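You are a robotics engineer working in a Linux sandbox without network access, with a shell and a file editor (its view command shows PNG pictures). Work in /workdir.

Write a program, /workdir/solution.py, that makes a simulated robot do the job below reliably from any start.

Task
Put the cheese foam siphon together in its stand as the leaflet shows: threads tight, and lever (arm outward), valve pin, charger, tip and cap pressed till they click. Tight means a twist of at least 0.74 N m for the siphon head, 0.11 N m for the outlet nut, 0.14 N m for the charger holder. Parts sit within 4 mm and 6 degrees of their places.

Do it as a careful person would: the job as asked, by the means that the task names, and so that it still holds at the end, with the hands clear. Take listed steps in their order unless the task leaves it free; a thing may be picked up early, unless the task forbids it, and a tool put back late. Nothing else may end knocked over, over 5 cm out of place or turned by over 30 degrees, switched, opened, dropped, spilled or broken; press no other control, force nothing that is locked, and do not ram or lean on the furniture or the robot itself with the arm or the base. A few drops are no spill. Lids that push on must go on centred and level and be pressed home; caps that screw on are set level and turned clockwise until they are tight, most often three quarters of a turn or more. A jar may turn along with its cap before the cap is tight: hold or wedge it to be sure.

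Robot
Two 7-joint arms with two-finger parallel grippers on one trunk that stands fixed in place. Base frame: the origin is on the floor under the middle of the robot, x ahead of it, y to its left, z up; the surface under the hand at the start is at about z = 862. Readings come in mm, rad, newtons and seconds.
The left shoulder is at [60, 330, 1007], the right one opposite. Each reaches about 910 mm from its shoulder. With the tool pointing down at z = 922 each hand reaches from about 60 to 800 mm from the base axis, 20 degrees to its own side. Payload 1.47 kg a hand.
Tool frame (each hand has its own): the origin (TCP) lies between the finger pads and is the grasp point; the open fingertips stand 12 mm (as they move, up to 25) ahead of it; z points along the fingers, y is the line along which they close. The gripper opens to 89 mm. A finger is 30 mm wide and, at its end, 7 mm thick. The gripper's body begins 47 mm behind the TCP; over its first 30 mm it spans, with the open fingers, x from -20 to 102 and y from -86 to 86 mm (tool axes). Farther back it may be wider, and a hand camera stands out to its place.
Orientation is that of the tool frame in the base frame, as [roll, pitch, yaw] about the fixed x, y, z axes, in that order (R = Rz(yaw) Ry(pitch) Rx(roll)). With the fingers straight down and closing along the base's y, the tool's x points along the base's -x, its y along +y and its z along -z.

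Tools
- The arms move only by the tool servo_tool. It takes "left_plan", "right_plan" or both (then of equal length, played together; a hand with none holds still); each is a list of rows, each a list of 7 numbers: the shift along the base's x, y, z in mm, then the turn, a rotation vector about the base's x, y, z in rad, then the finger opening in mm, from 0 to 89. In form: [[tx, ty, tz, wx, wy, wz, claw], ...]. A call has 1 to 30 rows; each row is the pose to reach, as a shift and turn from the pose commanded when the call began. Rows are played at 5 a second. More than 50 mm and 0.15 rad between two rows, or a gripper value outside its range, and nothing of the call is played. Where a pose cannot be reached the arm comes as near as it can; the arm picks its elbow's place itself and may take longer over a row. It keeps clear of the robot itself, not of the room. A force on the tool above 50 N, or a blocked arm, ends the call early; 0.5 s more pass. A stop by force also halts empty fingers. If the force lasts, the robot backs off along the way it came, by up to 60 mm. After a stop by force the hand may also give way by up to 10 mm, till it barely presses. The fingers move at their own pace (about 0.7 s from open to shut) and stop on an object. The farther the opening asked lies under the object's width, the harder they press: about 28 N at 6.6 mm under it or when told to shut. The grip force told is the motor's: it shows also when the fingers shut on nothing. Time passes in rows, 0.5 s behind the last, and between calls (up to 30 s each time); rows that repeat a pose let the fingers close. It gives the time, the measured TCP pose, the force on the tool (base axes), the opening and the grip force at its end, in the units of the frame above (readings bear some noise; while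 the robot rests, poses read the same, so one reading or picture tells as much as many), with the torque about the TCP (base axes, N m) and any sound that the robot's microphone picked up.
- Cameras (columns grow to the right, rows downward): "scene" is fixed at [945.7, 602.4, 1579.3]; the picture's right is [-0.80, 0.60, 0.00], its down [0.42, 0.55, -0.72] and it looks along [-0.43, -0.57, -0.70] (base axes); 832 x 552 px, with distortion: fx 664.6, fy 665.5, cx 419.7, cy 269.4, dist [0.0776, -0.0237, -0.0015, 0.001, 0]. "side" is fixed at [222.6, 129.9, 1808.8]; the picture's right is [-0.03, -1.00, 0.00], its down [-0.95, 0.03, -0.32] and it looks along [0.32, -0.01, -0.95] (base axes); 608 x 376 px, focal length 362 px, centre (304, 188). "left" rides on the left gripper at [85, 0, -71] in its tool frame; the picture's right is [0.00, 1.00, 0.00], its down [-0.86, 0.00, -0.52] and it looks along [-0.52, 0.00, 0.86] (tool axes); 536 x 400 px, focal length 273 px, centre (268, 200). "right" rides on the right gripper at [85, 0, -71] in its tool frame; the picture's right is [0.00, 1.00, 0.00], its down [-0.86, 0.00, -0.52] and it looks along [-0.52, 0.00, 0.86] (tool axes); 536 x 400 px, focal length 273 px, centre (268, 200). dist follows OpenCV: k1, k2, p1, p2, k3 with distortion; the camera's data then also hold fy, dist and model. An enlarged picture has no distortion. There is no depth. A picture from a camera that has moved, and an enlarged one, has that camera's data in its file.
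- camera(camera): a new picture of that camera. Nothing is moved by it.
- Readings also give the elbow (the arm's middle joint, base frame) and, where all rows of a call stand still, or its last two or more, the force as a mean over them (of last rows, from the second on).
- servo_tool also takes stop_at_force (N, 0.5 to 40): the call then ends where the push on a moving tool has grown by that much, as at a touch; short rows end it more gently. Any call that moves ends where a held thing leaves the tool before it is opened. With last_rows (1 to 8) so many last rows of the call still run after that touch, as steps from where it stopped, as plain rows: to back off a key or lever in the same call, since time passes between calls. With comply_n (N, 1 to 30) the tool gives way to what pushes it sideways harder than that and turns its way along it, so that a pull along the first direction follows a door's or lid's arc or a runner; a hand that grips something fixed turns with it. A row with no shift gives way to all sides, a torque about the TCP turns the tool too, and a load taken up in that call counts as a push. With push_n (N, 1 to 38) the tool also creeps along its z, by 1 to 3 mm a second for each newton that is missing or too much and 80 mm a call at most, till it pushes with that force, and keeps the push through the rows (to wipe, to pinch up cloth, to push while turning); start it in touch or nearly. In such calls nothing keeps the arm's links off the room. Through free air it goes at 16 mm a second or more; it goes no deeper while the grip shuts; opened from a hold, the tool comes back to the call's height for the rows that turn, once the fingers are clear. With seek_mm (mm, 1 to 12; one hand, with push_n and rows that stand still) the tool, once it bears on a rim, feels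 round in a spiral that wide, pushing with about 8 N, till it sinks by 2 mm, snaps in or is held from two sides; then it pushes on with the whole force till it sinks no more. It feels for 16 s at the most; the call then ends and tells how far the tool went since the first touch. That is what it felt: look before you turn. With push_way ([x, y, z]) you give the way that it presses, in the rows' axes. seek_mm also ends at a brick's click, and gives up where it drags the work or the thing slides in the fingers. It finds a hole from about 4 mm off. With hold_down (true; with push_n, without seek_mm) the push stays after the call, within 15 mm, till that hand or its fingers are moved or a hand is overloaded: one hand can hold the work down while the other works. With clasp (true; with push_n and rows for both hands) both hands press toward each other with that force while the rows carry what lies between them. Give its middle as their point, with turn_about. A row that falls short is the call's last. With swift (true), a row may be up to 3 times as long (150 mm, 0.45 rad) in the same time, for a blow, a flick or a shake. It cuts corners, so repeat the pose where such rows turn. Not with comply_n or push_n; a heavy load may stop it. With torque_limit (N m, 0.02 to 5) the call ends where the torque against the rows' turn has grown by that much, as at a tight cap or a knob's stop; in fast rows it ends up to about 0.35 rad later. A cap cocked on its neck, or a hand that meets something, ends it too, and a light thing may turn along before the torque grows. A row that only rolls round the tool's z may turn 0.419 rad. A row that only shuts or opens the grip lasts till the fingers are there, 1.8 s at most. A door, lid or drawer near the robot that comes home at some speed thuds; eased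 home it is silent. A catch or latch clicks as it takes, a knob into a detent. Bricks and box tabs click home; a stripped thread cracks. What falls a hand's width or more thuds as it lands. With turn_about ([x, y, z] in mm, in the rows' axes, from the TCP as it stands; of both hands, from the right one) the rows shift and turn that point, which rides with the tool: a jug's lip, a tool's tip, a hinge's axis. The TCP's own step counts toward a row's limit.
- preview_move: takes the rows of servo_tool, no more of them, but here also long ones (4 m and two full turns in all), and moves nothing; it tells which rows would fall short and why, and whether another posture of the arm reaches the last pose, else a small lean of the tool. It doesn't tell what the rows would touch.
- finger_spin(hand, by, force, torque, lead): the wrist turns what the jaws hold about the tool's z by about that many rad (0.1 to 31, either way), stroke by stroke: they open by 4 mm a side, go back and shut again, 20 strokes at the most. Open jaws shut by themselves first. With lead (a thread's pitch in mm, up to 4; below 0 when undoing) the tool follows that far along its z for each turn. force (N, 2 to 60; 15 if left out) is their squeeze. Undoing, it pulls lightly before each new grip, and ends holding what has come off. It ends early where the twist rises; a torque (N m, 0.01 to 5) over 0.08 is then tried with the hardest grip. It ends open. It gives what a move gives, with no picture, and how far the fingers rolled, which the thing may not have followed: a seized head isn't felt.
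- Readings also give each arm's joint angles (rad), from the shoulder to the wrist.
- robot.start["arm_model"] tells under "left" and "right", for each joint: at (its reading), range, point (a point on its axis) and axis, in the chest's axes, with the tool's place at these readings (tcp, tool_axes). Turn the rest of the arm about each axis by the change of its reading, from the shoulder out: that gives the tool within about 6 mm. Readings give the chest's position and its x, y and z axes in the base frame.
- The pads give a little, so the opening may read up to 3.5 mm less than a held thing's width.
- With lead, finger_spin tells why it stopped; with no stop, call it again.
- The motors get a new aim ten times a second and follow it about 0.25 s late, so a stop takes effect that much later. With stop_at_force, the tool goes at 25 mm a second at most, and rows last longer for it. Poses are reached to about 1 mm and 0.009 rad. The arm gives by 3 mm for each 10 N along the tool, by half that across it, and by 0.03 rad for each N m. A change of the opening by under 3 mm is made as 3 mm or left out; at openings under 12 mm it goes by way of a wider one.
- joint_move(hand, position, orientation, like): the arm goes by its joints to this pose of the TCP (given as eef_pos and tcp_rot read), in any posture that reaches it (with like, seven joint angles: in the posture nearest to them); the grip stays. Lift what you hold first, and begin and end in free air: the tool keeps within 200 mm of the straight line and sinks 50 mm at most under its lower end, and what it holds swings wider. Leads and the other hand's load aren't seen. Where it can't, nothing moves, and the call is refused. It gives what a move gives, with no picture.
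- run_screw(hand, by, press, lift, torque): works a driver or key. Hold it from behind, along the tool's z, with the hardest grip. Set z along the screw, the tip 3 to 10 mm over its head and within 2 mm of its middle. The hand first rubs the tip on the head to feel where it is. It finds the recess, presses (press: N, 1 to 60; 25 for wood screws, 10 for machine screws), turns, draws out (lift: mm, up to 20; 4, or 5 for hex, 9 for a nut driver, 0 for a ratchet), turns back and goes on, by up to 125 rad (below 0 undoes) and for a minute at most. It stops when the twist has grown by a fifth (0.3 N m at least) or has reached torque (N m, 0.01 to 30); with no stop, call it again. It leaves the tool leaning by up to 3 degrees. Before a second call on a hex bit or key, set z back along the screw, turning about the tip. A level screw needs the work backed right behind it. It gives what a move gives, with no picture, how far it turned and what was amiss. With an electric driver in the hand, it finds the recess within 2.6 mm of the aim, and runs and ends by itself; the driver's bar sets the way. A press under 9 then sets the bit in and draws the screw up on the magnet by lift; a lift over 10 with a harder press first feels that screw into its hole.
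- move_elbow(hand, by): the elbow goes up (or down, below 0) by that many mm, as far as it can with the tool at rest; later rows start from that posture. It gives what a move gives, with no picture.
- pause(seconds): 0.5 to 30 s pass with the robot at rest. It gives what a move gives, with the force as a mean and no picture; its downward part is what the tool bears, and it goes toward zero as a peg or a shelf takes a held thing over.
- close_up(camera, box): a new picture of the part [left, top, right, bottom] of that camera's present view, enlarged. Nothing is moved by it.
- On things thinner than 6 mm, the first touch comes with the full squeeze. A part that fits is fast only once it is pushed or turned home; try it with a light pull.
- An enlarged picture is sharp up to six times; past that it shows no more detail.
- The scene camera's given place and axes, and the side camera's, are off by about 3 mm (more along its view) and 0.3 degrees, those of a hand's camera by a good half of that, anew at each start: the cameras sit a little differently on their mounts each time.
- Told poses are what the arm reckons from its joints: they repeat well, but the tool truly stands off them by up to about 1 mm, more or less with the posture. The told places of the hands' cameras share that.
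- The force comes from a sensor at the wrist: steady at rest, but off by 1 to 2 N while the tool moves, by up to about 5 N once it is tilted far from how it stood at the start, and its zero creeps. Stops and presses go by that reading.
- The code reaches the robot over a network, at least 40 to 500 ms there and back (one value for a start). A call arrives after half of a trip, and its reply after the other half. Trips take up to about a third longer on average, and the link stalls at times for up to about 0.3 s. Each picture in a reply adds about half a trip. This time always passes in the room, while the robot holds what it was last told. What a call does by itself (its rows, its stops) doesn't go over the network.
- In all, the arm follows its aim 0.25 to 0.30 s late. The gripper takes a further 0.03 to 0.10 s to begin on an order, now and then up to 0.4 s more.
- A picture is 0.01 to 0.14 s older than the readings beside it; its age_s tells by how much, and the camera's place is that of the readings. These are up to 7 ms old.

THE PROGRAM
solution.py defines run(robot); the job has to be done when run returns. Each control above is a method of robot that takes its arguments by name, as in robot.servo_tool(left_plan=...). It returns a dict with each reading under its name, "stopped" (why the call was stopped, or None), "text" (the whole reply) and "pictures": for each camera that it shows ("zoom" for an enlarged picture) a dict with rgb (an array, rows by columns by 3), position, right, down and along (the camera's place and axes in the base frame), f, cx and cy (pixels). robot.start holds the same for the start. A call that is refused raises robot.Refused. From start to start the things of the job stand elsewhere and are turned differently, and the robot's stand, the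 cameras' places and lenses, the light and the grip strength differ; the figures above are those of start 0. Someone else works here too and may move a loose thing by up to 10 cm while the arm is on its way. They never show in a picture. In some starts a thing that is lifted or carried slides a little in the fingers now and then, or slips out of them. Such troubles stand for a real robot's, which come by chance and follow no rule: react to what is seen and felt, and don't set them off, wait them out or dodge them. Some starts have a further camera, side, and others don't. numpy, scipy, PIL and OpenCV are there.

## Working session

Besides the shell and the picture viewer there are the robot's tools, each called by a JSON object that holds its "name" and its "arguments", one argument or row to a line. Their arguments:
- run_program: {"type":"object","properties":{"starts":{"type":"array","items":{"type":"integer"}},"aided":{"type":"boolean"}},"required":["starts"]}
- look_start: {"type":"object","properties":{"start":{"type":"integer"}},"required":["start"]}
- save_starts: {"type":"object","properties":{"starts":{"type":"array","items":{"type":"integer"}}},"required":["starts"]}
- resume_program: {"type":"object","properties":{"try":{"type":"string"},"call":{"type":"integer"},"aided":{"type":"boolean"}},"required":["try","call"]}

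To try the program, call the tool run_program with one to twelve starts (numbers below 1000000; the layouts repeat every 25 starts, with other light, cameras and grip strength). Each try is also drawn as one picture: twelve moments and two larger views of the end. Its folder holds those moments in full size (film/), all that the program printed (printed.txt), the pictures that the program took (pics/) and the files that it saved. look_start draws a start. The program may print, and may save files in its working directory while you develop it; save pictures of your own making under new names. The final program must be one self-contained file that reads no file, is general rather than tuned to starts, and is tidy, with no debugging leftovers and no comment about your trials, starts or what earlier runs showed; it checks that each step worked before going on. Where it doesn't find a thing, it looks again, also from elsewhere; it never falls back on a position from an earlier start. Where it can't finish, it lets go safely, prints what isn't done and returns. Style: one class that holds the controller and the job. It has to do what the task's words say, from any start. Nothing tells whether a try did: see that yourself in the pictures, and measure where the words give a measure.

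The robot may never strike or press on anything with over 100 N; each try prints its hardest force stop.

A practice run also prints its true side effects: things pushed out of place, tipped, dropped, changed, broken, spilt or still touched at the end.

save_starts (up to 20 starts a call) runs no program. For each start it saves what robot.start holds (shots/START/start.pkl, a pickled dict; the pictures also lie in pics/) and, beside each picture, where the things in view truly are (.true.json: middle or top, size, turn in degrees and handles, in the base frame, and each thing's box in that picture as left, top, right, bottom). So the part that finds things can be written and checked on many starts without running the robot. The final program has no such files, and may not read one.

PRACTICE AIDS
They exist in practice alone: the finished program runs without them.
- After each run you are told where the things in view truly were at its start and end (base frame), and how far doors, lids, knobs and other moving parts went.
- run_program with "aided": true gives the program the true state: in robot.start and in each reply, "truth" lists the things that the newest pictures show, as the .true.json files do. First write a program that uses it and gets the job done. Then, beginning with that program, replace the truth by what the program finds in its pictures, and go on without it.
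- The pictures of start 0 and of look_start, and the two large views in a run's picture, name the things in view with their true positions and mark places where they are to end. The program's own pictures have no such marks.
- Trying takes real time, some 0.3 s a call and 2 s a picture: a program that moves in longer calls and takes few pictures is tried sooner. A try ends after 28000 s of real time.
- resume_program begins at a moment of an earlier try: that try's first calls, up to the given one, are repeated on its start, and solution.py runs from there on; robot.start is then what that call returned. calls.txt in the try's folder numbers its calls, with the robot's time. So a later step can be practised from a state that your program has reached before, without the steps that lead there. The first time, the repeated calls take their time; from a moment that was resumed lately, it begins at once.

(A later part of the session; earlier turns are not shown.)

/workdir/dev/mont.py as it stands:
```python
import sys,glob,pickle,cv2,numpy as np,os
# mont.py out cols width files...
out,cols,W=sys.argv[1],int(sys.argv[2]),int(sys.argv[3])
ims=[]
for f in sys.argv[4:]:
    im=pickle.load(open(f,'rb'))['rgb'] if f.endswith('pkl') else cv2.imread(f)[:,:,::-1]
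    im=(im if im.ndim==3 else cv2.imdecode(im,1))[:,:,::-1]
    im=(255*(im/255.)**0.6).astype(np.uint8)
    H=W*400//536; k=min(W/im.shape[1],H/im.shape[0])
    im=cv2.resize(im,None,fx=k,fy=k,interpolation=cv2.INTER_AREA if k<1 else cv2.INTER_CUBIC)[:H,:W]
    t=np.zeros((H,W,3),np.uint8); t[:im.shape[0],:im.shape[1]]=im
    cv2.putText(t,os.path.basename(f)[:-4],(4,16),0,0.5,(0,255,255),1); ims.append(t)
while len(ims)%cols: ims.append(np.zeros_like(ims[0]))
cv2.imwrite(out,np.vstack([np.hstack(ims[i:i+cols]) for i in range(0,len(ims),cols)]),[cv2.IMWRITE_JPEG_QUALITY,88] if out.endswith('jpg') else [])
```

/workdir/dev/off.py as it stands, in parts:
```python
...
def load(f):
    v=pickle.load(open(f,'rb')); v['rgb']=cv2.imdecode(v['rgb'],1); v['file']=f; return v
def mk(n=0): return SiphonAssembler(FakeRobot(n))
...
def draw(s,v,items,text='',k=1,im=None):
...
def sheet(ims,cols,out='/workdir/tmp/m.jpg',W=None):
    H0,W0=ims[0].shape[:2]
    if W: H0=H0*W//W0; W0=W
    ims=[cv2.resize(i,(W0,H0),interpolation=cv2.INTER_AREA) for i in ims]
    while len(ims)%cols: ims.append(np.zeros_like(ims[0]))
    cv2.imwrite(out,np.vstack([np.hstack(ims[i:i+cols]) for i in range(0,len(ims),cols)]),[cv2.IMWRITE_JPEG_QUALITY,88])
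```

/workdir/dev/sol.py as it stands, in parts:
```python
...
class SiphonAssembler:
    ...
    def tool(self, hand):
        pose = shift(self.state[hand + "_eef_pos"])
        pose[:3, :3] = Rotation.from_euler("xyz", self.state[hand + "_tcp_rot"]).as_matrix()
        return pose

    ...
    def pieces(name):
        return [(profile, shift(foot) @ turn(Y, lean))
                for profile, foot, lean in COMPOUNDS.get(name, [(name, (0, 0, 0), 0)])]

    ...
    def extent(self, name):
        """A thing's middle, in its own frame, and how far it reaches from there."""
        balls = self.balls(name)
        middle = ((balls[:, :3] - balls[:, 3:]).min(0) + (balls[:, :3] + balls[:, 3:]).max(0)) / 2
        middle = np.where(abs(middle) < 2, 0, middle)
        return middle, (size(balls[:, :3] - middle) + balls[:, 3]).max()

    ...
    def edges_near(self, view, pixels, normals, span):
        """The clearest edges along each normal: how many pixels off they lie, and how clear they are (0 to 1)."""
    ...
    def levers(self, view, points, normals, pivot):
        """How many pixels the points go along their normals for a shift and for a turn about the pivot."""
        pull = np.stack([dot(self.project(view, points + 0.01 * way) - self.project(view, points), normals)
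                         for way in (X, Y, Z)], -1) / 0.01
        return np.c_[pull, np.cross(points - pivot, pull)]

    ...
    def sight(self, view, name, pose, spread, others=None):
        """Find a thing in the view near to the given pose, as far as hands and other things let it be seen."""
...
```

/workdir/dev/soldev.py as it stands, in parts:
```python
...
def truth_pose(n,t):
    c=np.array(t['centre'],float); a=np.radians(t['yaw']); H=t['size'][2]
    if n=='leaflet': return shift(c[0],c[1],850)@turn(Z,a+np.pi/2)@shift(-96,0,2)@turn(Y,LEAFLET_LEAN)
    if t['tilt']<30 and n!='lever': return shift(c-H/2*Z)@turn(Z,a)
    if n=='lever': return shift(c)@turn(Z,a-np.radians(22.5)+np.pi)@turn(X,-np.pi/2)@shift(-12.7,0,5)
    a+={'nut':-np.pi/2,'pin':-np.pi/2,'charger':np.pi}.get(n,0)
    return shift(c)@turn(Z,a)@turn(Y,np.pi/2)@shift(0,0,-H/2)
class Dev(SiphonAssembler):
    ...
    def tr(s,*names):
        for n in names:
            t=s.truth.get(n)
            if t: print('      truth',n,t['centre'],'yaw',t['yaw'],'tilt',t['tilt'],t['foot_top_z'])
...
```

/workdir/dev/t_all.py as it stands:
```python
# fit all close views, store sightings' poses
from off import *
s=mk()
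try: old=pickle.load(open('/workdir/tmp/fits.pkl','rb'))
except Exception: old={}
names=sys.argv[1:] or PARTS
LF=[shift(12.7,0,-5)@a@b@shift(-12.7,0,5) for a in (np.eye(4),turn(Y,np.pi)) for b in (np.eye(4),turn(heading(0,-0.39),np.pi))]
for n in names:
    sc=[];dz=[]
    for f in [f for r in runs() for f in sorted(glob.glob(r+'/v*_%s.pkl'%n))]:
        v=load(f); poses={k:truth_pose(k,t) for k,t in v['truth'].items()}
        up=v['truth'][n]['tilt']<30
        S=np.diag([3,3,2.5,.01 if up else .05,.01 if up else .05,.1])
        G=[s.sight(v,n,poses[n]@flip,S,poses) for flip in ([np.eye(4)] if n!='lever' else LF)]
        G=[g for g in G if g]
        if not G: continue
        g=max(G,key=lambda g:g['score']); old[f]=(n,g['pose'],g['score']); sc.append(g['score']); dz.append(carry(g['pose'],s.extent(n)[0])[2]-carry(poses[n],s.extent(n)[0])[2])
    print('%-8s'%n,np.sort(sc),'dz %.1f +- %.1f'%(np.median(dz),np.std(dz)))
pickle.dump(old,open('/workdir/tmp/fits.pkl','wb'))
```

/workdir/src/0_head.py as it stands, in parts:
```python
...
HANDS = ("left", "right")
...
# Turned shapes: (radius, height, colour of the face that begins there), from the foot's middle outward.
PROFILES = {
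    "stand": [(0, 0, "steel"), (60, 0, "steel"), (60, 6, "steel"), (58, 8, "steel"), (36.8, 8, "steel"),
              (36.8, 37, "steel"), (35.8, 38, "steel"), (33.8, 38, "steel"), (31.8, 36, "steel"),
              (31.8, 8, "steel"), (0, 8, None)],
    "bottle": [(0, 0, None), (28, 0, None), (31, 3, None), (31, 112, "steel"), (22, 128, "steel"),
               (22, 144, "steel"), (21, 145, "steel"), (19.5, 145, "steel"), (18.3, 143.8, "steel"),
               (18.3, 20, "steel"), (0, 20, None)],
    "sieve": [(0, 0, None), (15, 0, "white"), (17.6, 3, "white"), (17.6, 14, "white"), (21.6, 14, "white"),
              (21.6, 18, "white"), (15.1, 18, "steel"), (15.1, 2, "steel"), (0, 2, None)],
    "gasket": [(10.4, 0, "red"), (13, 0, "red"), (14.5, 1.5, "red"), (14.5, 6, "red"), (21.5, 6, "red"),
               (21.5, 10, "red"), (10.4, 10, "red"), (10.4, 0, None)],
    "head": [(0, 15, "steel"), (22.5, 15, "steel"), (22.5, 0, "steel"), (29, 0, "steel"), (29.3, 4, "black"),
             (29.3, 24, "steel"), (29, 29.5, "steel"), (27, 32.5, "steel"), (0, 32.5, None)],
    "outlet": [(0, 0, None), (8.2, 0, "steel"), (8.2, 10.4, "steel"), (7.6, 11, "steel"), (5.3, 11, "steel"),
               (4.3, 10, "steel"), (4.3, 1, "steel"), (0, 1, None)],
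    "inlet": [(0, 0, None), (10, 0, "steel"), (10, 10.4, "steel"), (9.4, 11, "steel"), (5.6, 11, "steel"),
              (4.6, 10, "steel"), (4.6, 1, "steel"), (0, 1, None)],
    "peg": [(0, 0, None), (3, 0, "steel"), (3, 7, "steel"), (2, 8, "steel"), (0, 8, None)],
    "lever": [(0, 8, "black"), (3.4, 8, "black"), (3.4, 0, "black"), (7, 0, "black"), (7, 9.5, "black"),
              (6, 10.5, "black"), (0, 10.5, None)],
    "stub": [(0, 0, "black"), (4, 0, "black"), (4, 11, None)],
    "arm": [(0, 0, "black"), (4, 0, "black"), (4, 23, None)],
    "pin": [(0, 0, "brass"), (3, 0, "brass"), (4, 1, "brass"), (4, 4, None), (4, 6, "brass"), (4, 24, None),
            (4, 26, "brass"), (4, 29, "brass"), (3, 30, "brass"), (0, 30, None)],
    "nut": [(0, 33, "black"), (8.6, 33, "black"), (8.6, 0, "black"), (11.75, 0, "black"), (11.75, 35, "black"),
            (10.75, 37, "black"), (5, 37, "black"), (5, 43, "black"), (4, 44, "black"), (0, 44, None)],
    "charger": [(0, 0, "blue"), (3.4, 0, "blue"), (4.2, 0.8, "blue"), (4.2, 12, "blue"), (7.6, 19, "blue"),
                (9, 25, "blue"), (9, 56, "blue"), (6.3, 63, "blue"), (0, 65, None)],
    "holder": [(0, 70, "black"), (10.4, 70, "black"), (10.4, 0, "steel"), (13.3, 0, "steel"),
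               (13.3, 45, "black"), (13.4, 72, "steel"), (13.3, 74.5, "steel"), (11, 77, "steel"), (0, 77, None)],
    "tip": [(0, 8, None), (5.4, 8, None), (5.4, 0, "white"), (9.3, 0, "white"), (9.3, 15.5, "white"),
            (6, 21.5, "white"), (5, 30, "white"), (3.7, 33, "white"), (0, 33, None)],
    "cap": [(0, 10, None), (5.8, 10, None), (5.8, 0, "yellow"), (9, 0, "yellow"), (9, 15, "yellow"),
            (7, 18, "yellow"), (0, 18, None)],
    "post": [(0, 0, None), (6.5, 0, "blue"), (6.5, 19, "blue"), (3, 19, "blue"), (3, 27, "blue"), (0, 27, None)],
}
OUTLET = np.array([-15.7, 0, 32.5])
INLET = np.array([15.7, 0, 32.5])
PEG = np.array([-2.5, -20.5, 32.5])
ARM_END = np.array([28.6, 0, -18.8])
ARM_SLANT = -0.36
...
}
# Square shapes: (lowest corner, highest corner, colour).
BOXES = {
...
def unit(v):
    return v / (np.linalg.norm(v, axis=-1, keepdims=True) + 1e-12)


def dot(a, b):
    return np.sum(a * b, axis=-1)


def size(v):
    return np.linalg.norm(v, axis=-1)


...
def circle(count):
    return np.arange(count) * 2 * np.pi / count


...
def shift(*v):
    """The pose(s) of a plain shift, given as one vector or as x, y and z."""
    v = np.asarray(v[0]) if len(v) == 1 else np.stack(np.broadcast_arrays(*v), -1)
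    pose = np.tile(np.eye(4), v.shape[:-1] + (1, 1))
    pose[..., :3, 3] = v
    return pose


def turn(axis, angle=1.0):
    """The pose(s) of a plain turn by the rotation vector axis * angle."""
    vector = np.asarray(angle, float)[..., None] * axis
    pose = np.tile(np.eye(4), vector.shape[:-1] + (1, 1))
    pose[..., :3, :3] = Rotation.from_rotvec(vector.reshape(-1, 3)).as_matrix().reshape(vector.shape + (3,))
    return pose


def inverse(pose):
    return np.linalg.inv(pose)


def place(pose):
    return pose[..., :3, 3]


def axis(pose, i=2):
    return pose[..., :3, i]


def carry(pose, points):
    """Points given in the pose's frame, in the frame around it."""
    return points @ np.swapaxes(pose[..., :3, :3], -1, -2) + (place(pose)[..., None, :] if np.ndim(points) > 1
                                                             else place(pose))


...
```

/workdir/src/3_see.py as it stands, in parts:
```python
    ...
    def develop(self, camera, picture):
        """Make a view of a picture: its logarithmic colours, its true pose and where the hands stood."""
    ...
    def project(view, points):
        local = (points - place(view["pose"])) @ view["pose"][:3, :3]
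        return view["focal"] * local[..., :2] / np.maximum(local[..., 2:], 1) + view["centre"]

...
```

View /workdir/tmp/m.jpg

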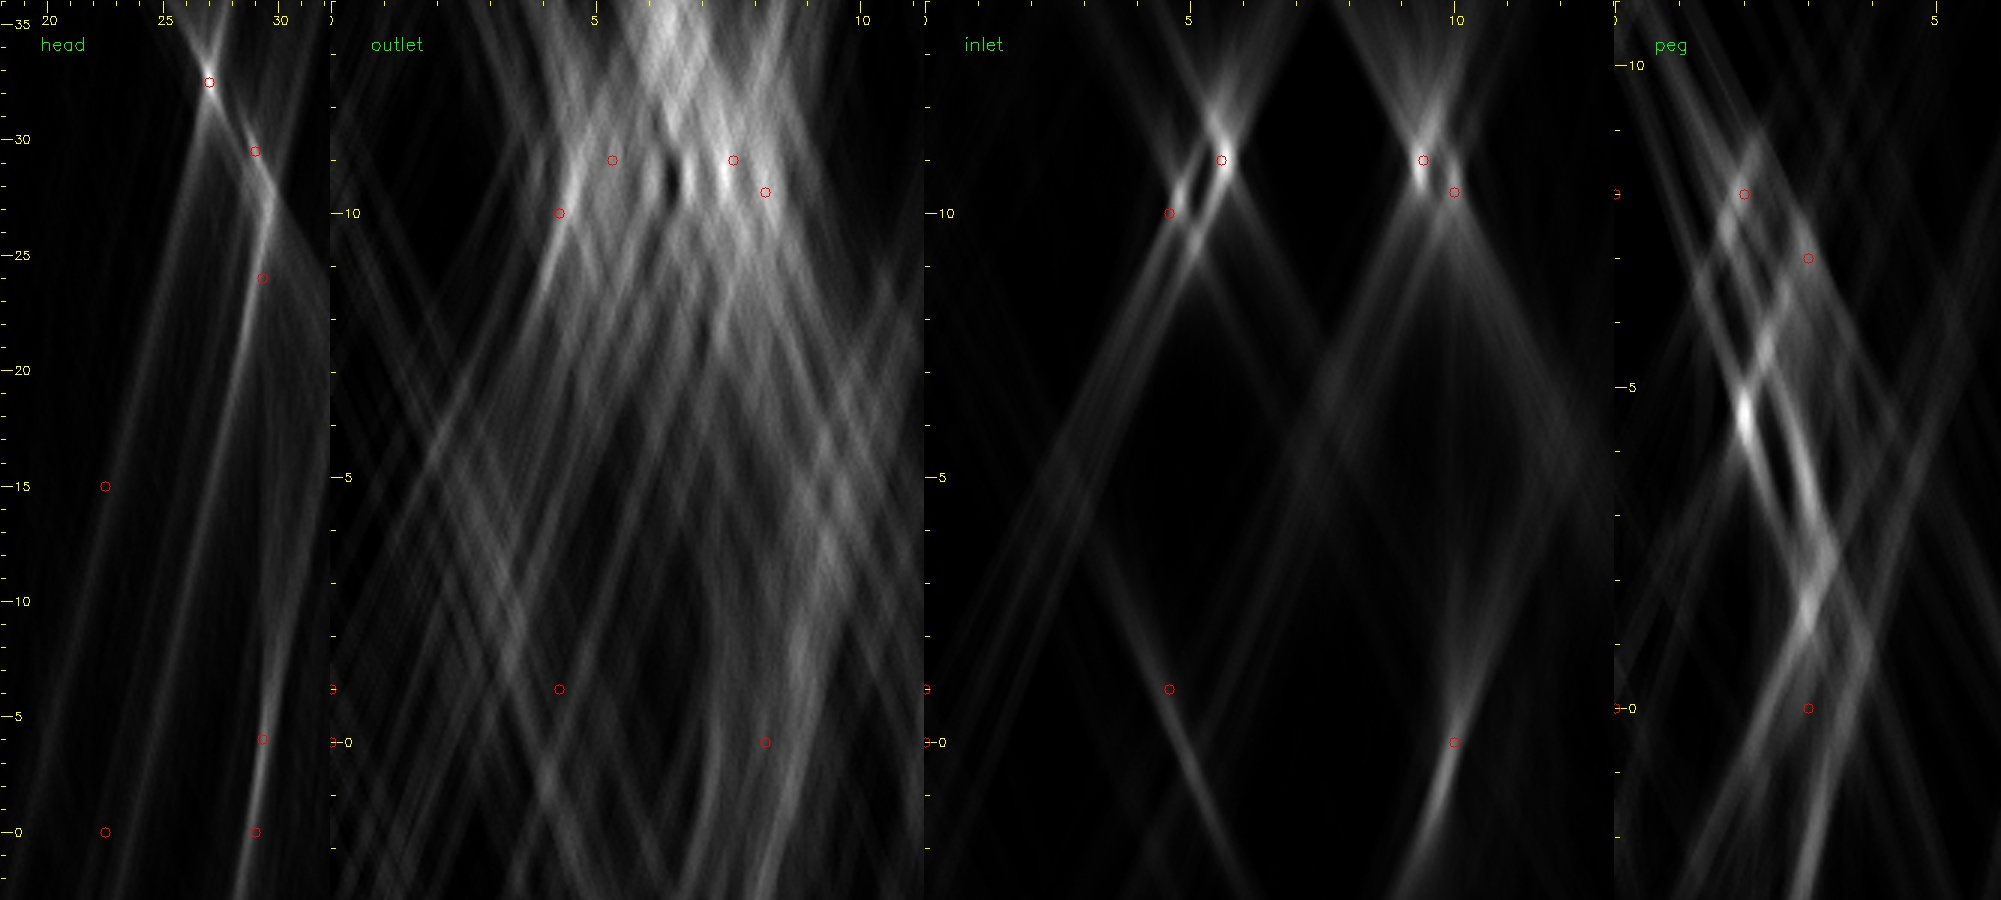

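View /workdir/tmp/n.jpg

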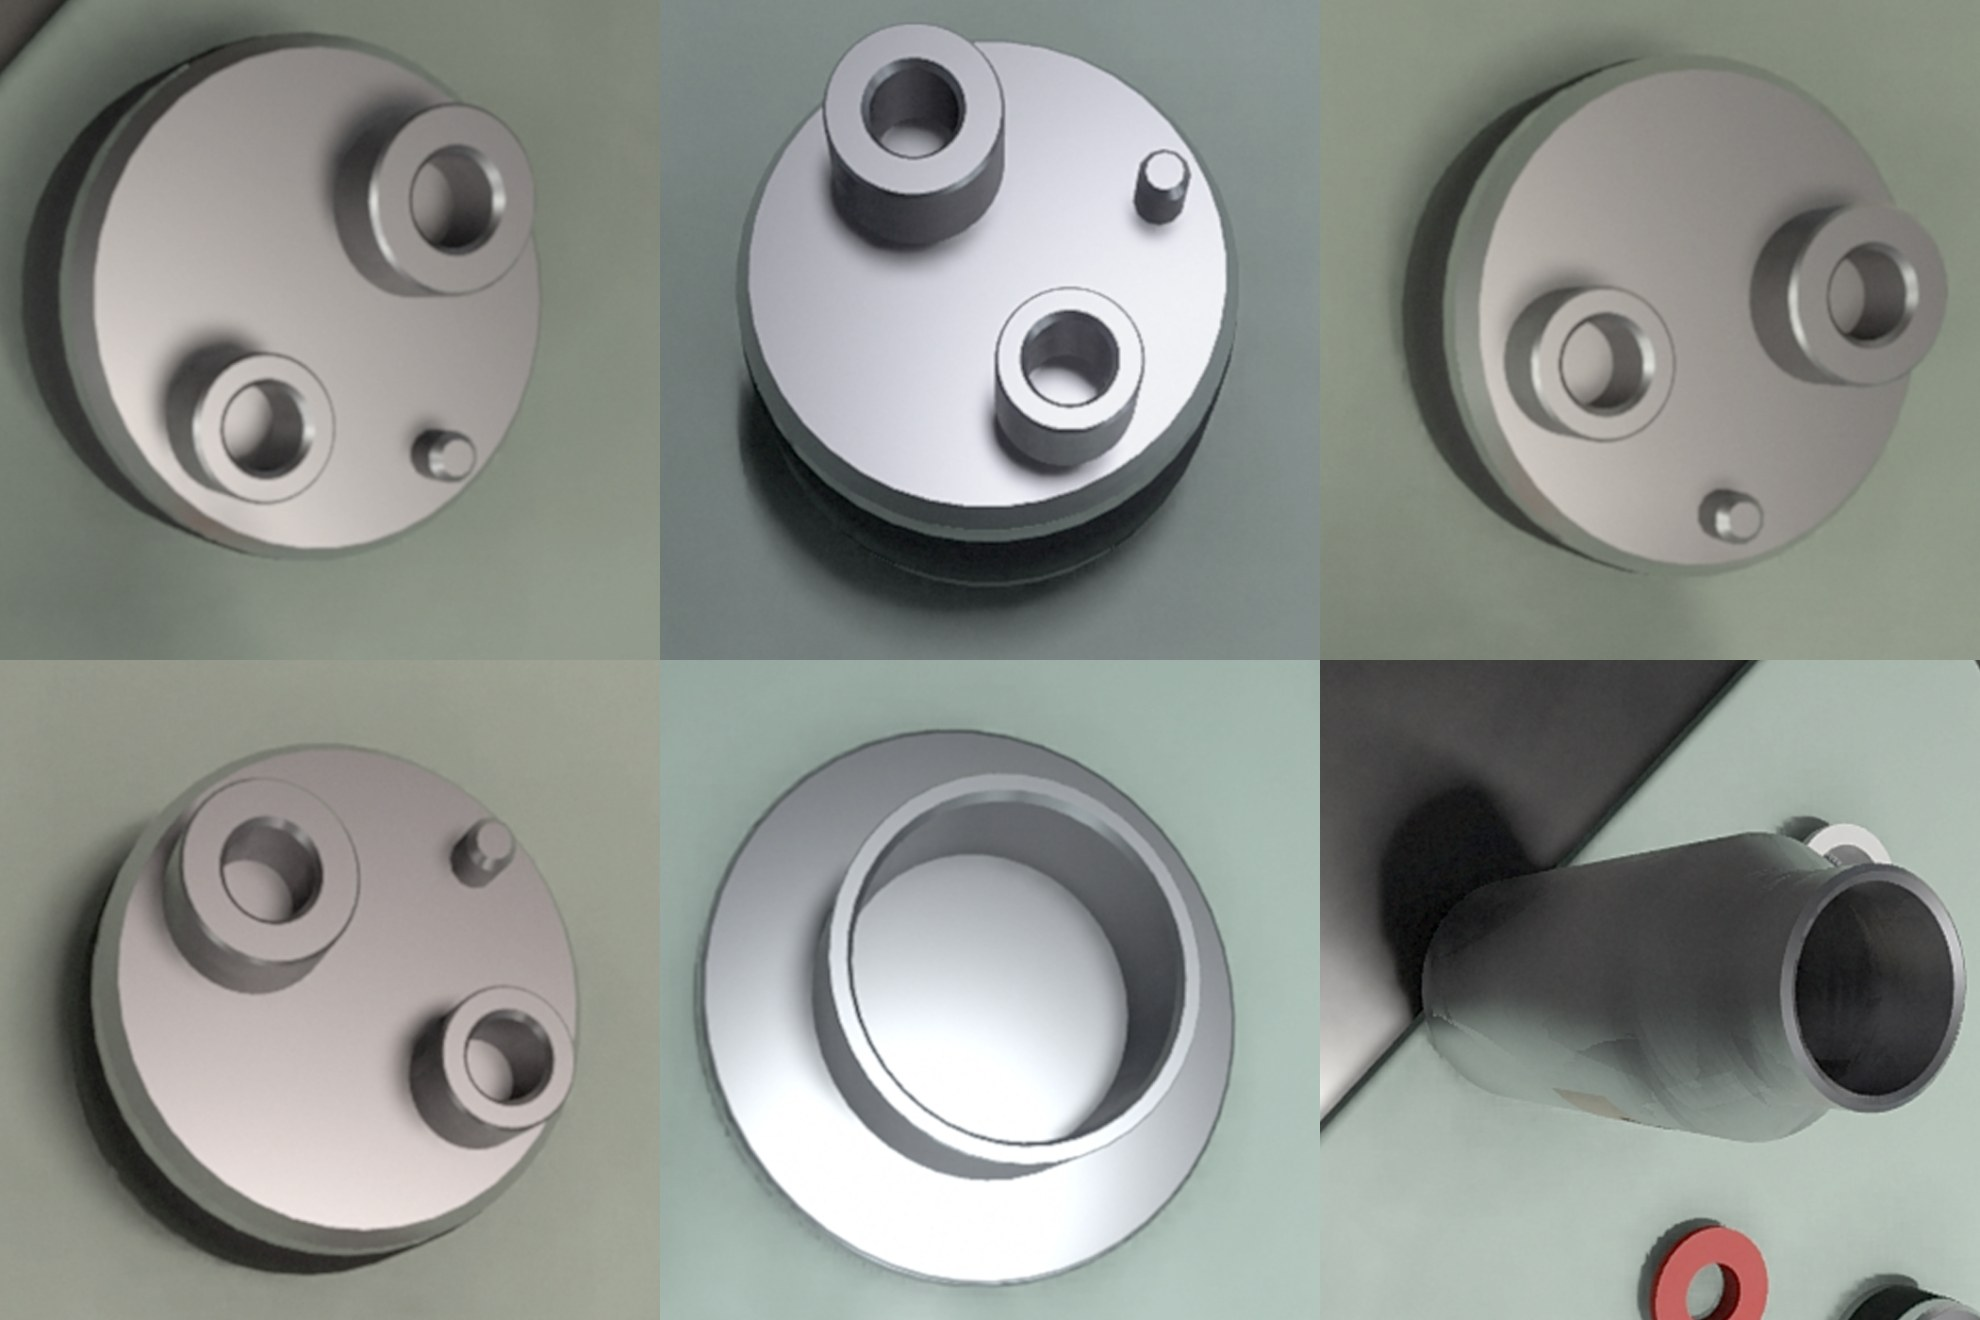

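```bash
cd /workdir && ls runs/005_start4 | head -60; python3 - <<'E'
import pickle,glob
f=sorted(glob.glob('/workdir/runs/005_start4/*.pkl'))[-1]
d=pickle.load(open(f,'rb')); print(d.keys()); 
import json
t=json.load(open(glob.glob('/workdir/shots/0/pics/*scene*.true.json')[0]))
for x in (t if isinstance(t,list) else t['things']): print({k:x[k] for k in x if k in('name','size','tilt','foot_top_z','handles')})
E
python3 dev/mont.py tmp/m.jpg 3 640 $(ls runs/005_start4/*.pkl | tail -6)
```

```text
calls.txt
film
film.png
pics
printed.txt
solution.py
v001_bottle.pkl
v002_bottle.pkl
v003_sieve.pkl
v004_sieve.pkl
v005_gasket.pkl
v006_gasket.pkl
v007_head.pkl
v008_head.pkl
v009_head.pkl
v010_head.pkl
v011_head.pkl
v012_head.pkl
dict_keys(['position', 'right', 'down', 'along', 'f', 'cx', 'cy', 'age_s', 'rgb', 'st', 'truth'])
{'name': 'siphon stand', 'size': [120.0, 120.0, 38.0], 'tilt': 0, 'foot_top_z': [862.0, 900.0]}
{'name': 'siphon bottle', 'size': [62.0, 62.0, 145.0], 'tilt': 0, 'foot_top_z': [862.0, 1007.0]}
{'name': 'neck sieve', 'size': [43.0, 43.0, 18.0], 'tilt': 0, 'foot_top_z': [862.0, 880.0]}
{'name': 'head gasket', 'size': [43.0, 43.0, 10.0], 'tilt': 0, 'foot_top_z': [862.0, 872.0]}
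{'name': 'siphon head', 'size': [58.0, 58.0, 44.0], 'tilt': 0, 'foot_top_z': [862.0, 906.0]}
{'name': 'siphon lever', 'size': [14.0, 39.0, 31.0], 'tilt': 93, 'foot_top_z': [857.0, 878.0]}
{'name': 'brass valve pin', 'size': [8.0, 8.0, 30.0], 'tilt': 90, 'foot_top_z': [862.0, 870.0]}
{'name': 'outlet nut', 'size': [24.0, 22.0, 44.0], 'tilt': 90, 'foot_top_z': [862.0, 884.0]}
{'name': 'gas charger', 'size': [18.0, 18.0, 65.0], 'tilt': 90, 'foot_top_z': [862.0, 880.0]}
{'name': 'charger holder', 'size': [27.0, 27.0, 77.0], 'tilt': 90, 'foot_top_z': [862.0, 889.0]}
{'name': 'foam tip', 'size': [19.0, 19.0, 33.0], 'tilt': 90, 'foot_top_z': [862.0, 881.0]}
{'name': 'tip cap', 'size': [18.0, 18.0, 18.0], 'tilt': 0, 'foot_top_z': [862.0, 880.0]}
{'name': 'small drying block', 'size': [170.0, 58.0, 31.0], 'tilt': 0, 'foot_top_z': [862.0, 893.0]}
```

View /workdir/tmp/m.jpg

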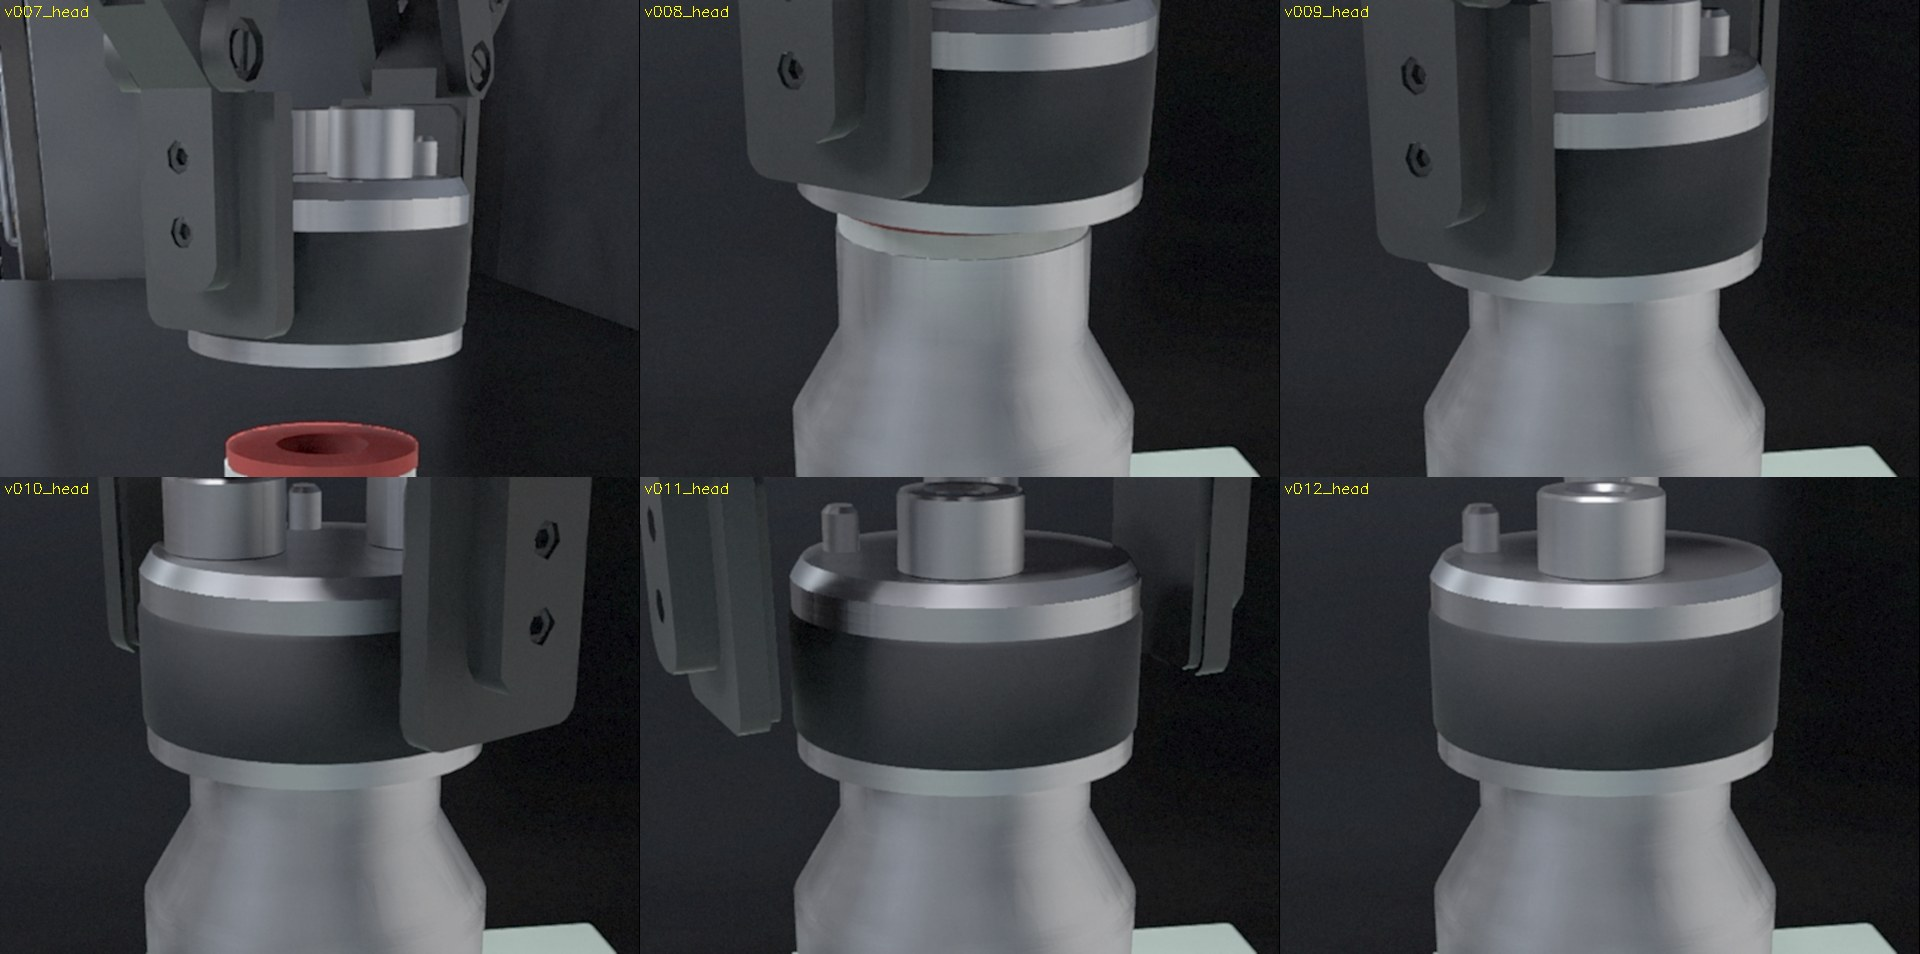

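```bash
cd /workdir && python3 - <<'E'
s=open('src/0_head.py').read()
a=s.index('PROFILES = {'); b=s.index('# Square shapes')
s=s[:a]+'''PROFILES = {
    "stand": [(0, 0, "steel"), (60, 0, "steel"), (60, 7, "steel"), (59, 8, "steel"), (36.8, 8, "steel"),
              (36.8, 38, "steel"), (33.6, 38, "steel"), (31.8, 36, "steel"), (31.8, 8, "steel"), (0, 8, None)],
    "bottle": [(0, 0, None), (28, 0, None), (31, 3, None), (31, 112, None), (22, 128, None),
               (22, 144, "steel"), (21, 145, "steel"), (18.5, 145, "steel"), (18.5, 20, "steel"), (0, 20, None)],
    "sieve": [(0, 0, None), (15, 0, "white"), (17.6, 3, "white"), (17.6, 14, "white"), (21.6, 14, "white"),
              (21.6, 18, "white"), (15.1, 18, "steel"), (15.1, 2, "steel"), (0, 2, None)],
    "gasket": [(10.4, 0, "red"), (13, 0, "red"), (14.5, 1.5, "red"), (14.5, 6, "red"), (21.5, 6, "red"),
               (21.5, 10, "red"), (10.4, 10, "red"), (10.4, 0, None)],
    "head": [(0, 15, "steel"), (22.5, 15, "steel"), (22.5, 0, "steel"), (29, 0, "steel"), (29.2, 4, "black"),
             (29.2, 24, "steel"), (29, 29, "steel"), (27, 32, "steel"), (0, 32, None)],
    "outlet": [(0, 0, None), (8, 0, "steel"), (8, 9.2, "steel"), (7.2, 10, "steel"), (5.2, 10, "steel"),
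               (4.4, 9.2, "steel"), (4.4, 0, "steel"), (0, 0, None)],
    "inlet": [(0, 0, None), (10, 0, "steel"), (10, 11.2, "steel"), (9.2, 12, "steel"), (5.6, 12, "steel"),
              (4.8, 11.2, "steel"), (4.8, 0, "steel"), (0, 0, None)],
    "peg": [(0, 0, None), (2.8, 0, "steel"), (2.8, 6, "steel"), (2, 7, "steel"), (0, 7, None)],
    "lever": [(0, 8, "black"), (3.4, 8, "black"), (3.4, 0, "black"), (7, 0, "black"), (7, 9, "black"),
              (6, 10, "black"), (0, 10, None)],
    "stub": [(0, 0, "black"), (3.5, 0, "black"), (3.5, 8, None)],
    "bend": [(3.5, 0, "black"), (3.5, 5, None)],
    "arm": [(0, 0, "black"), (3.5, 0, "black"), (3.5, 22, None)],
    "pin": [(0, 0, "brass"), (3, 0, "brass"), (4, 1, "brass"), (4, 4, None), (4, 6, "brass"), (4, 24, None),
            (4, 26, "brass"), (4, 29, "brass"), (3, 30, "brass"), (0, 30, None)],
    "nut": [(0, 33, "black"), (8.6, 33, "black"), (8.6, 0, "black"), (11.75, 0, "black"), (11.75, 34.5, "black"),
            (10, 36.5, "black"), (5, 36.5, "black"), (5, 43, "black"), (4, 44, "black"), (0, 44, None)],
    "charger": [(0, 0, "blue"), (3.4, 0, "blue"), (4.2, 0.8, "blue"), (4.2, 12, "blue"), (7.6, 19, "blue"),
                (9, 25, "blue"), (9, 56, "blue"), (6.3, 63, "blue"), (0, 65, None)],
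    "holder": [(0, 70, "black"), (10.4, 70, "black"), (10.4, 0, "steel"), (13.4, 0, "steel"),
               (13.4, 44.3, "black"), (13.5, 72, "steel"), (13.4, 74.5, "steel"), (11, 77, "steel"), (0, 77, None)],
    "tip": [(0, 8, None), (5.4, 8, None), (5.4, 1, None), (6.3, 0, "white"), (9.4, 0, "white"), (9.4, 15.5, "white"),
            (6, 21.5, "white"), (5, 30, "white"), (3.7, 33, "white"), (0, 33, None)],
    "cap": [(0, 10, None), (5.8, 10, None), (5.8, 0, "yellow"), (9, 0, "yellow"), (9, 15, "yellow"),
            (7, 18, "yellow"), (0, 18, None)],
    "post": [(0, 0, None), (6.5, 0, "blue"), (6.5, 19, "blue"), (3, 19, "blue"), (3, 27, "blue"), (0, 27, None)],
}
OUTLET = np.array([-15.0, 0, 32])
INLET = np.array([15.7, 0, 32])
PEG = np.array([-2.5, -20.5, 32])
ARM_END = np.array([28.6, 0, -18.8])
ARM_SLANT = -0.3

# Things that are more than one turned shape: (profile, where its foot is, its turn about y).
COMPOUNDS = {
    "head": [("head", (0, 0, 0), 0), ("outlet", OUTLET, 0), ("inlet", INLET, 0), ("peg", PEG, 0)],
    "lever": [("lever", (0, 0, 0), 0), ("stub", (7.8, 0, 5.8), 1.5), ("bend", (21, 0, 3), -0.9),
              ("arm", ARM_END, ARM_SLANT)],
    "block": [("post", (60, 6, 4), 0)],
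    "leaflet": [],
}
'''+s[b:]
open('src/0_head.py','w').write(s)
s=open('dev/t_all.py').read()
s=s.replace("G=[g for g in G if g]","""if n in('pin','charger','lever') and max(g['score'] for g in G)<0.3:
            c=carry(poses[n],s.extent(n)[0])
            G+=[s.sight(v,n,shift(c)@turn(Z,a)@shift(-c)@poses[n]@flip,S,poses) for a in circle(16) for flip in ([np.eye(4)] if n!='lever' else LF[:2])]
        G=[g for g in G if g]""")
open('dev/t_all.py','w').write(s)
E
cat > dev/t_ref.py <<'E'
# refine profiles by least squares
from off import *
F=pickle.load(open('/workdir/tmp/fits.pkl','rb'))
def oldviews(n):
    out=[]; s=mk(4)
    for f in sorted(glob.glob('/workdir/runs/005_start4/v0*.pkl')):
        d=pickle.load(open(f,'rb')); s.state.update(d['st'])
        cam=min(HANDS,key=lambda h:size(place(s.tool(h)@s.mount[h])-d['position']))
        v=s.develop(cam,d); T=d['truth']; T={t['name'].split()[-1]:t for t in (T.values() if isinstance(T,dict) else T)}
        if n not in T: continue
        v['truth']=T; v['file']=f; poses={k:truth_pose(k,t) for k,t in T.items()}
        g=s.sight(v,n,poses[n],np.diag([2.5,2.5,2.5,.02,.02,.1]),poses)
        if g and g['score']>0.25 and g['shown']>0.3: out.append([v,g['pose']])
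    return out
for n in sys.argv[1:]:
    items=sorted([(sc,f,p) for f,(m,p,sc) in F.items() if m==n and sc>0.22],key=lambda a:-a[0])
    V=[[load(f),p] for sc,f,p in items]+(oldviews(n) if n in('head','bottle','sieve','gasket','stand') else [])
    comp=[[p,np.array(f,float),l] for p,f,l in COMPOUNDS.get(n,[(n,(0,0,0),0)])]
    C0={p:np.array([c[:2] for c in PROFILES[p]],float) for p,_,_ in comp}
    for it in range(7):
        s=mk(); off={};k=0
        for p,_,_ in comp: off[p]=k; k+=2*len(PROFILES[p])+4
        A=np.zeros((k,k)); b=np.zeros(k); scs=[];dzs=[];ims=[]
        mid=s.extent(n)[0]
        for e in V:
            v=e[0]; t=v['truth'][n]; poses={q:truth_pose(q,u) for q,u in v['truth'].items()}
            g=s.sight(v,n,e[1],np.diag([1.5,1.5,1.5,.02,.02,.04]),poses); e[1]=g['pose']; scs.append(g['score'])
            ims.append(draw(s,v,[(g['points'],g['pose'],(0,0,255))],'%s %.2f'%(n,g['score']),k=2))
            P=carry(g['pose'],g['points']); L=s.levers(v,P,g['normals'],carry(g['pose'],mid)); px=s.project(v,P)
            scale=np.median(size(L[:,:3])); wd=max(0.5*0.75**it,0.15)*scale
            o,c=s.edges_near(v,px,g['normals'],int(2*scale)+3); tr=c/(1+(o/wd)**2)**2; j=tr.argmax(1); r=o[np.arange(len(j)),j]/scale; w=tr.max(1)/0.3**2; L=L/scale
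            J=np.zeros((len(P),k)); best=np.full(len(P),1e9)
            for (p,foot,lean),(_,local) in zip(comp,s.pieces(n)):
                q=carry(inverse(local),g['points']); rz=np.c_[size(q[:,:2]),q[:,2]]; C=np.array([c[:2] for c in PROFILES[p]],float)
                Ll=L[:,:3]@(g['pose']@local)[:3,:3]; dr=dot(Ll[:,:2],unit(q[:,:2])); dz=Ll[:,2]
                for i in range(len(C)-1):
                    sd=C[i+1]-C[i]; u=np.clip(dot(rz-C[i],sd)/dot(sd,sd),0,1); d=size(rz-C[i]-u[:,None]*sd); m=d<best-1e-6; best[m]=d[m]; J[m]=0
                    a=off[p]+2*i
                    J[m,a]=(dr*(1-u))[m];J[m,a+1]=(dz*(1-u))[m];J[m,a+2]=(dr*u)[m];J[m,a+3]=(dz*u)[m]
                    if p!=n:
                        a=off[p]+2*len(C); J[m,a:a+3]=(L[:,:3]@g['pose'][:3,:3])[m]*((1,1,0) if n=='head' else (1,0,1))
                        if n=='lever': J[m,a+3]=np.cross(q,Ll)[m,1]
            dzz=carry(g['pose'],mid)[2]-(np.mean(t['foot_top_z']) if n!='lever' else t['centre'][2]); dzs.append(dzz)
            H=(L.T*w)@L+np.diag([.01,.01,1/1.0**2,100,100,10]); gp=(L.T*w)@r; gp[2]-=dzz/1.0**2
            if t['tilt']==0:
                H[3,3]+=1e5;H[4,4]+=1e5; gp[3:5]+=1e5*np.cross(axis(g['pose']),Z)[:2]
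            B=(J.T*w)@L; Hi=np.linalg.inv(H)
            A+=(J.T*w)@J-B@Hi@B.T; b+=(J.T*w)@r-B@Hi@gp
        A+=np.eye(k)*1.0
        for p,_,_ in comp:
            C=np.array([c[:2] for c in PROFILES[p]],float)
            for i in range(len(C)):
                for d in (0,1):
                    a=off[p]+2*i+d
                    if C0[p][i,d]==0: A[a,a]+=1e8
                    if i and C0[p][i,d]==C0[p][i-1,d]: A[a,a]+=1e7;A[a-2,a-2]+=1e7;A[a,a-2]-=1e7;A[a-2,a]-=1e7
        x=np.linalg.solve(A,b)*1.3
        for e in comp:
            p=e[0]; m=len(PROFILES[p]); d=x[off[p]:off[p]+2*m].reshape(-1,2)
            PROFILES[p]=[(round(float(c[0]+q[0]),3) if c[0] else 0,round(float(c[1]+q[1]),3),c[2]) for c,q in zip(PROFILES[p],d)]
            e[1]=e[1]+x[off[p]+2*m:off[p]+2*m+3]; e[2]+=x[off[p]+2*m+3]
        if n in COMPOUNDS: COMPOUNDS[n]=[tuple(e) for e in comp]
        if it in(0,6): print(n,it,len(V),'score %.2f min %.2f dz %.2f'%(np.mean(scs),min(scs),np.mean(dzs)))
    for p,f,l in comp: print('  ',p,f,'%.3f'%l,[(round(c[0],2),round(c[1],2)) for c in PROFILES[p]])
    sheet([i[:800,130:930] for i in ims[:3]+ims[-3:]],3,'/workdir/tmp/ref_%s.jpg'%n,W=660)
E
dev/mk e3; cd dev; (python3 t_all.py; python3 t_ref.py stand bottle sieve gasket head cap > ../tmp/a.txt & python3 t_ref.py lever pin nut charger holder tip; wait; cat ../tmp/a.txt)
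```

```text
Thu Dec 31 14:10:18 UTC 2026
stand    [0.39 0.42 0.43 0.43 0.44 0.44 0.45 0.46 0.46 0.46 0.47 0.48 0.5  0.51 0.51 0.51 0.52 0.52 0.53 0.54] dz -1.4 +- 1.7
bottle   [0.27 0.3  0.37 0.39 0.43 0.43 0.43 0.44 0.45 0.45 0.47 0.48 0.5  0.51 0.51 0.51 0.52 0.53 0.55 0.55] dz 0.3 +- 1.0
sieve    [0.64 0.71 0.72 0.75 0.77 0.77 0.78 0.79 0.79 0.79 0.81 0.81 0.81 0.81 0.82 0.83 0.83 0.84 0.84 0.85] dz -0.7 +- 1.7
gasket   [0.63 0.67 0.69 0.71 0.72 0.72 0.72 0.72 0.73 0.73 0.75 0.77 0.77 0.79 0.81 0.81 0.85 0.86 0.88 0.89] dz -0.7 +- 1.5
head     [0.24 0.26 0.26 0.26 0.27 0.29 0.29 0.3  0.31 0.31 0.31 0.31 0.32 0.33 0.33 0.33 0.34 0.34 0.35 0.36] dz -0.6 +- 1.1
lever    [0.13 0.13 0.16 0.16 0.29 0.31 0.32 0.32 0.33 0.33 0.34 0.34 0.36 0.36 0.37 0.4  0.4  0.41 0.42 0.43] dz 0.1 +- 0.9
pin      [0.4  0.43 0.45 0.46 0.46 0.47 0.48 0.49 0.5  0.5  0.51 0.54 0.54 0.54 0.56 0.58 0.58 0.59 0.61 0.66] dz -0.6 +- 1.3
nut      [0.44 0.45 0.46 0.47 0.47 0.48 0.49 0.49 0.52 0.53 0.53 0.53 0.53 0.53 0.56 0.59 0.59 0.59 0.59 0.68] dz -0.0 +- 1.5
charger  [0.42 0.5  0.51 0.52 0.53 0.57 0.58 0.59 0.59 0.6  0.6  0.61 0.61 0.61 0.63 0.64 0.66 0.68 0.7  0.7 ] dz -0.0 +- 1.9
holder   [0.35 0.36 0.37 0.39 0.43 0.45 0.46 0.48 0.48 0.48 0.49 0.5  0.5  0.52 0.53 0.53 0.55 0.55 0.6  0.62] dz 0.9 +- 1.6
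tip      [0.37 0.43 0.49 0.51 0.53 0.56 0.58 0.58 0.58 0.6  0.62 0.62 0.63 0.63 0.65 0.65 0.67 0.72 0.72 0.73] dz 2.1 +- 1.3
cap      [0.63 0.67 0.67 0.68 0.69 0.71 0.73 0.73 0.73 0.74 0.75 0.75 0.76 0.78 0.8  0.81 0.82 0.83 0.85 0.85] dz -0.2 +- 1.9
lever 0 16 score 0.37 min 0.29 dz -0.34
lever 6 16 score 0.45 min 0.31 dz -0.19
   lever [0. 0. 0.] 0.000 [(0, 8.0), (3.33, 8.0), (3.33, 0.0), (6.99, -0.0), (6.99, 9.12), (5.86, 10.08), (0, 10.08)]
   stub [7.68 0.   5.38] 1.404 [(0, 0.0), (3.48, 0.0), (3.48, 7.99)]
   bend [20.98  0.    2.96] -0.935 [(3.76, 0.0), (3.76, 5.0)]
   arm [ 28.73   0.   -18.09] -0.340 [(0, -0.0), (3.46, -0.0), (3.46, 22.05)]
pin 0 20 score 0.53 min 0.43 dz -0.65
pin 6 20 score 0.65 min 0.56 dz -0.02
   pin [0. 0. 0.] 0.000 [(0, 0.0), (2.68, 0.0), (3.85, 0.95), (3.85, 4.02), (3.85, 5.94), (3.85, 24.15), (3.85, 26.07), (3.85, 29.14), (2.76, 30.07), (0, 30.07)]
nut 0 20 score 0.53 min 0.45 dz 0.20
nut 6 20 score 0.67 min 0.47 dz 0.02
   nut [0. 0. 0.] 0.000 [(0, 33.0), (8.96, 33.0), (8.96, -0.0), (11.66, 0.0), (11.66, 34.4), (10.67, 36.33), (4.85, 36.33), (4.85, 43.45), (3.8, 44.39), (0, 44.39)]
charger 0 20 score 0.60 min 0.44 dz -0.01
charger 6 20 score 0.71 min 0.58 dz -0.24
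   charger [0. 0. 0.] 0.000 [(0, -0.0), (3.07, -0.0), (4.15, 0.86), (4.15, 12.78), (7.87, 20.12), (8.92, 25.13), (8.92, 57.14), (6.82, 63.34), (0, 65.76)]
holder 0 20 score 0.49 min 0.35 dz 0.69
holder 6 20 score 0.63 min 0.32 dz 0.02
   holder [0. 0. 0.] 0.000 [(0, 70.0), (11.56, 70.0), (11.56, -0.0), (13.57, 0.0), (13.57, 44.17), (13.88, 72.04), (13.29, 74.42), (11.02, 77.17), (0, 77.17)]
tip 0 20 score 0.61 min 0.38 dz 1.80
tip 6 20 score 0.77 min 0.63 dz -0.01
   tip [0. 0. 0.] 0.000 [(0, 8.0), (5.27, 8.0), (5.27, 0.83), (6.13, -0.0), (9.56, 0.0), (9.56, 16.08), (6.07, 22.11), (5.04, 31.05), (4.01, 33.12), (0, 33.12)]
stand 0 22 score 0.48 min 0.42 dz -0.73
stand 6 22 score 0.62 min 0.51 dz 0.06
   stand [0. 0. 0.] 0.000 [(0, 0.0), (59.63, 0.0), (59.63, 7.23), (58.59, 8.91), (36.62, 8.91), (36.62, 38.11), (33.56, 38.11), (32.16, 36.47), (32.16, 9.7), (0, 9.7)]
bottle 0 22 score 0.46 min 0.27 dz -0.22
bottle 6 22 score 0.62 min 0.41 dz 0.20
   bottle [0. 0. 0.] 0.000 [(0, 0.0), (24.03, 0.0), (30.8, 4.93), (30.8, 112.94), (21.81, 128.82), (21.81, 145.63), (21.87, 145.77), (18.76, 145.77), (18.76, 20.0), (0, 20.0)]
sieve 0 22 score 0.78 min 0.59 dz -0.63
sieve 6 22 score 0.80 min 0.65 dz 0.02
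   sieve [0. 0. 0.] 0.000 [(0, 0.0), (14.97, 0.0), (17.65, 3.15), (17.65, 13.9), (21.5, 13.9), (21.5, 18.06), (15.04, 18.06), (15.04, 3.14), (0, 3.14)]
gasket 0 24 score 0.77 min 0.65 dz -0.74
gasket 6 24 score 0.82 min 0.70 dz 0.01
   gasket [0. 0. 0.] 0.000 [(10.53, 0.0), (12.66, 0.0), (15.57, 1.84), (15.57, 6.04), (21.41, 6.04), (21.41, 9.88), (10.37, 9.88), (10.37, -0.0)]
head 0 25 score 0.34 min 0.27 dz -0.41
head 6 25 score 0.45 min 0.31 dz 0.31
   head [0. 0. 0.] 0.000 [(0, 15.0), (22.5, 15.0), (22.5, -0.0), (28.88, -0.0), (29.13, 4.15), (29.13, 23.66), (29.02, 27.84), (26.97, 31.51), (0, 31.51)]
   outlet [-15.99   0.14  32.  ] 0.000 [(0, -0.0), (7.87, -0.0), (7.87, 8.67), (7.26, 9.13), (5.16, 9.13), (4.75, 8.03), (4.75, -0.0), (0, -0.0)]
   inlet [14.96 -0.55 32.  ] 0.000 [(0, 0.0), (9.82, 0.0), (9.82, 10.91), (9.28, 11.36), (5.62, 11.36), (4.8, 10.65), (4.8, -0.0), (0, -0.0)]
   peg [ -3.79 -20.87  32.  ] 0.000 [(0, -0.0), (2.97, -0.0), (2.97, 5.46), (1.99, 6.45), (0, 6.45)]
cap 0 20 score 0.76 min 0.67 dz -0.09
cap 6 20 score 0.84 min 0.75 dz -0.09
   cap [0. 0. 0.] 0.000 [(0, 10.0), (5.8, 10.0), (5.8, 0.0), (8.99, 0.0), (8.99, 15.04), (7.06, 18.19), (0, 18.19)]
```

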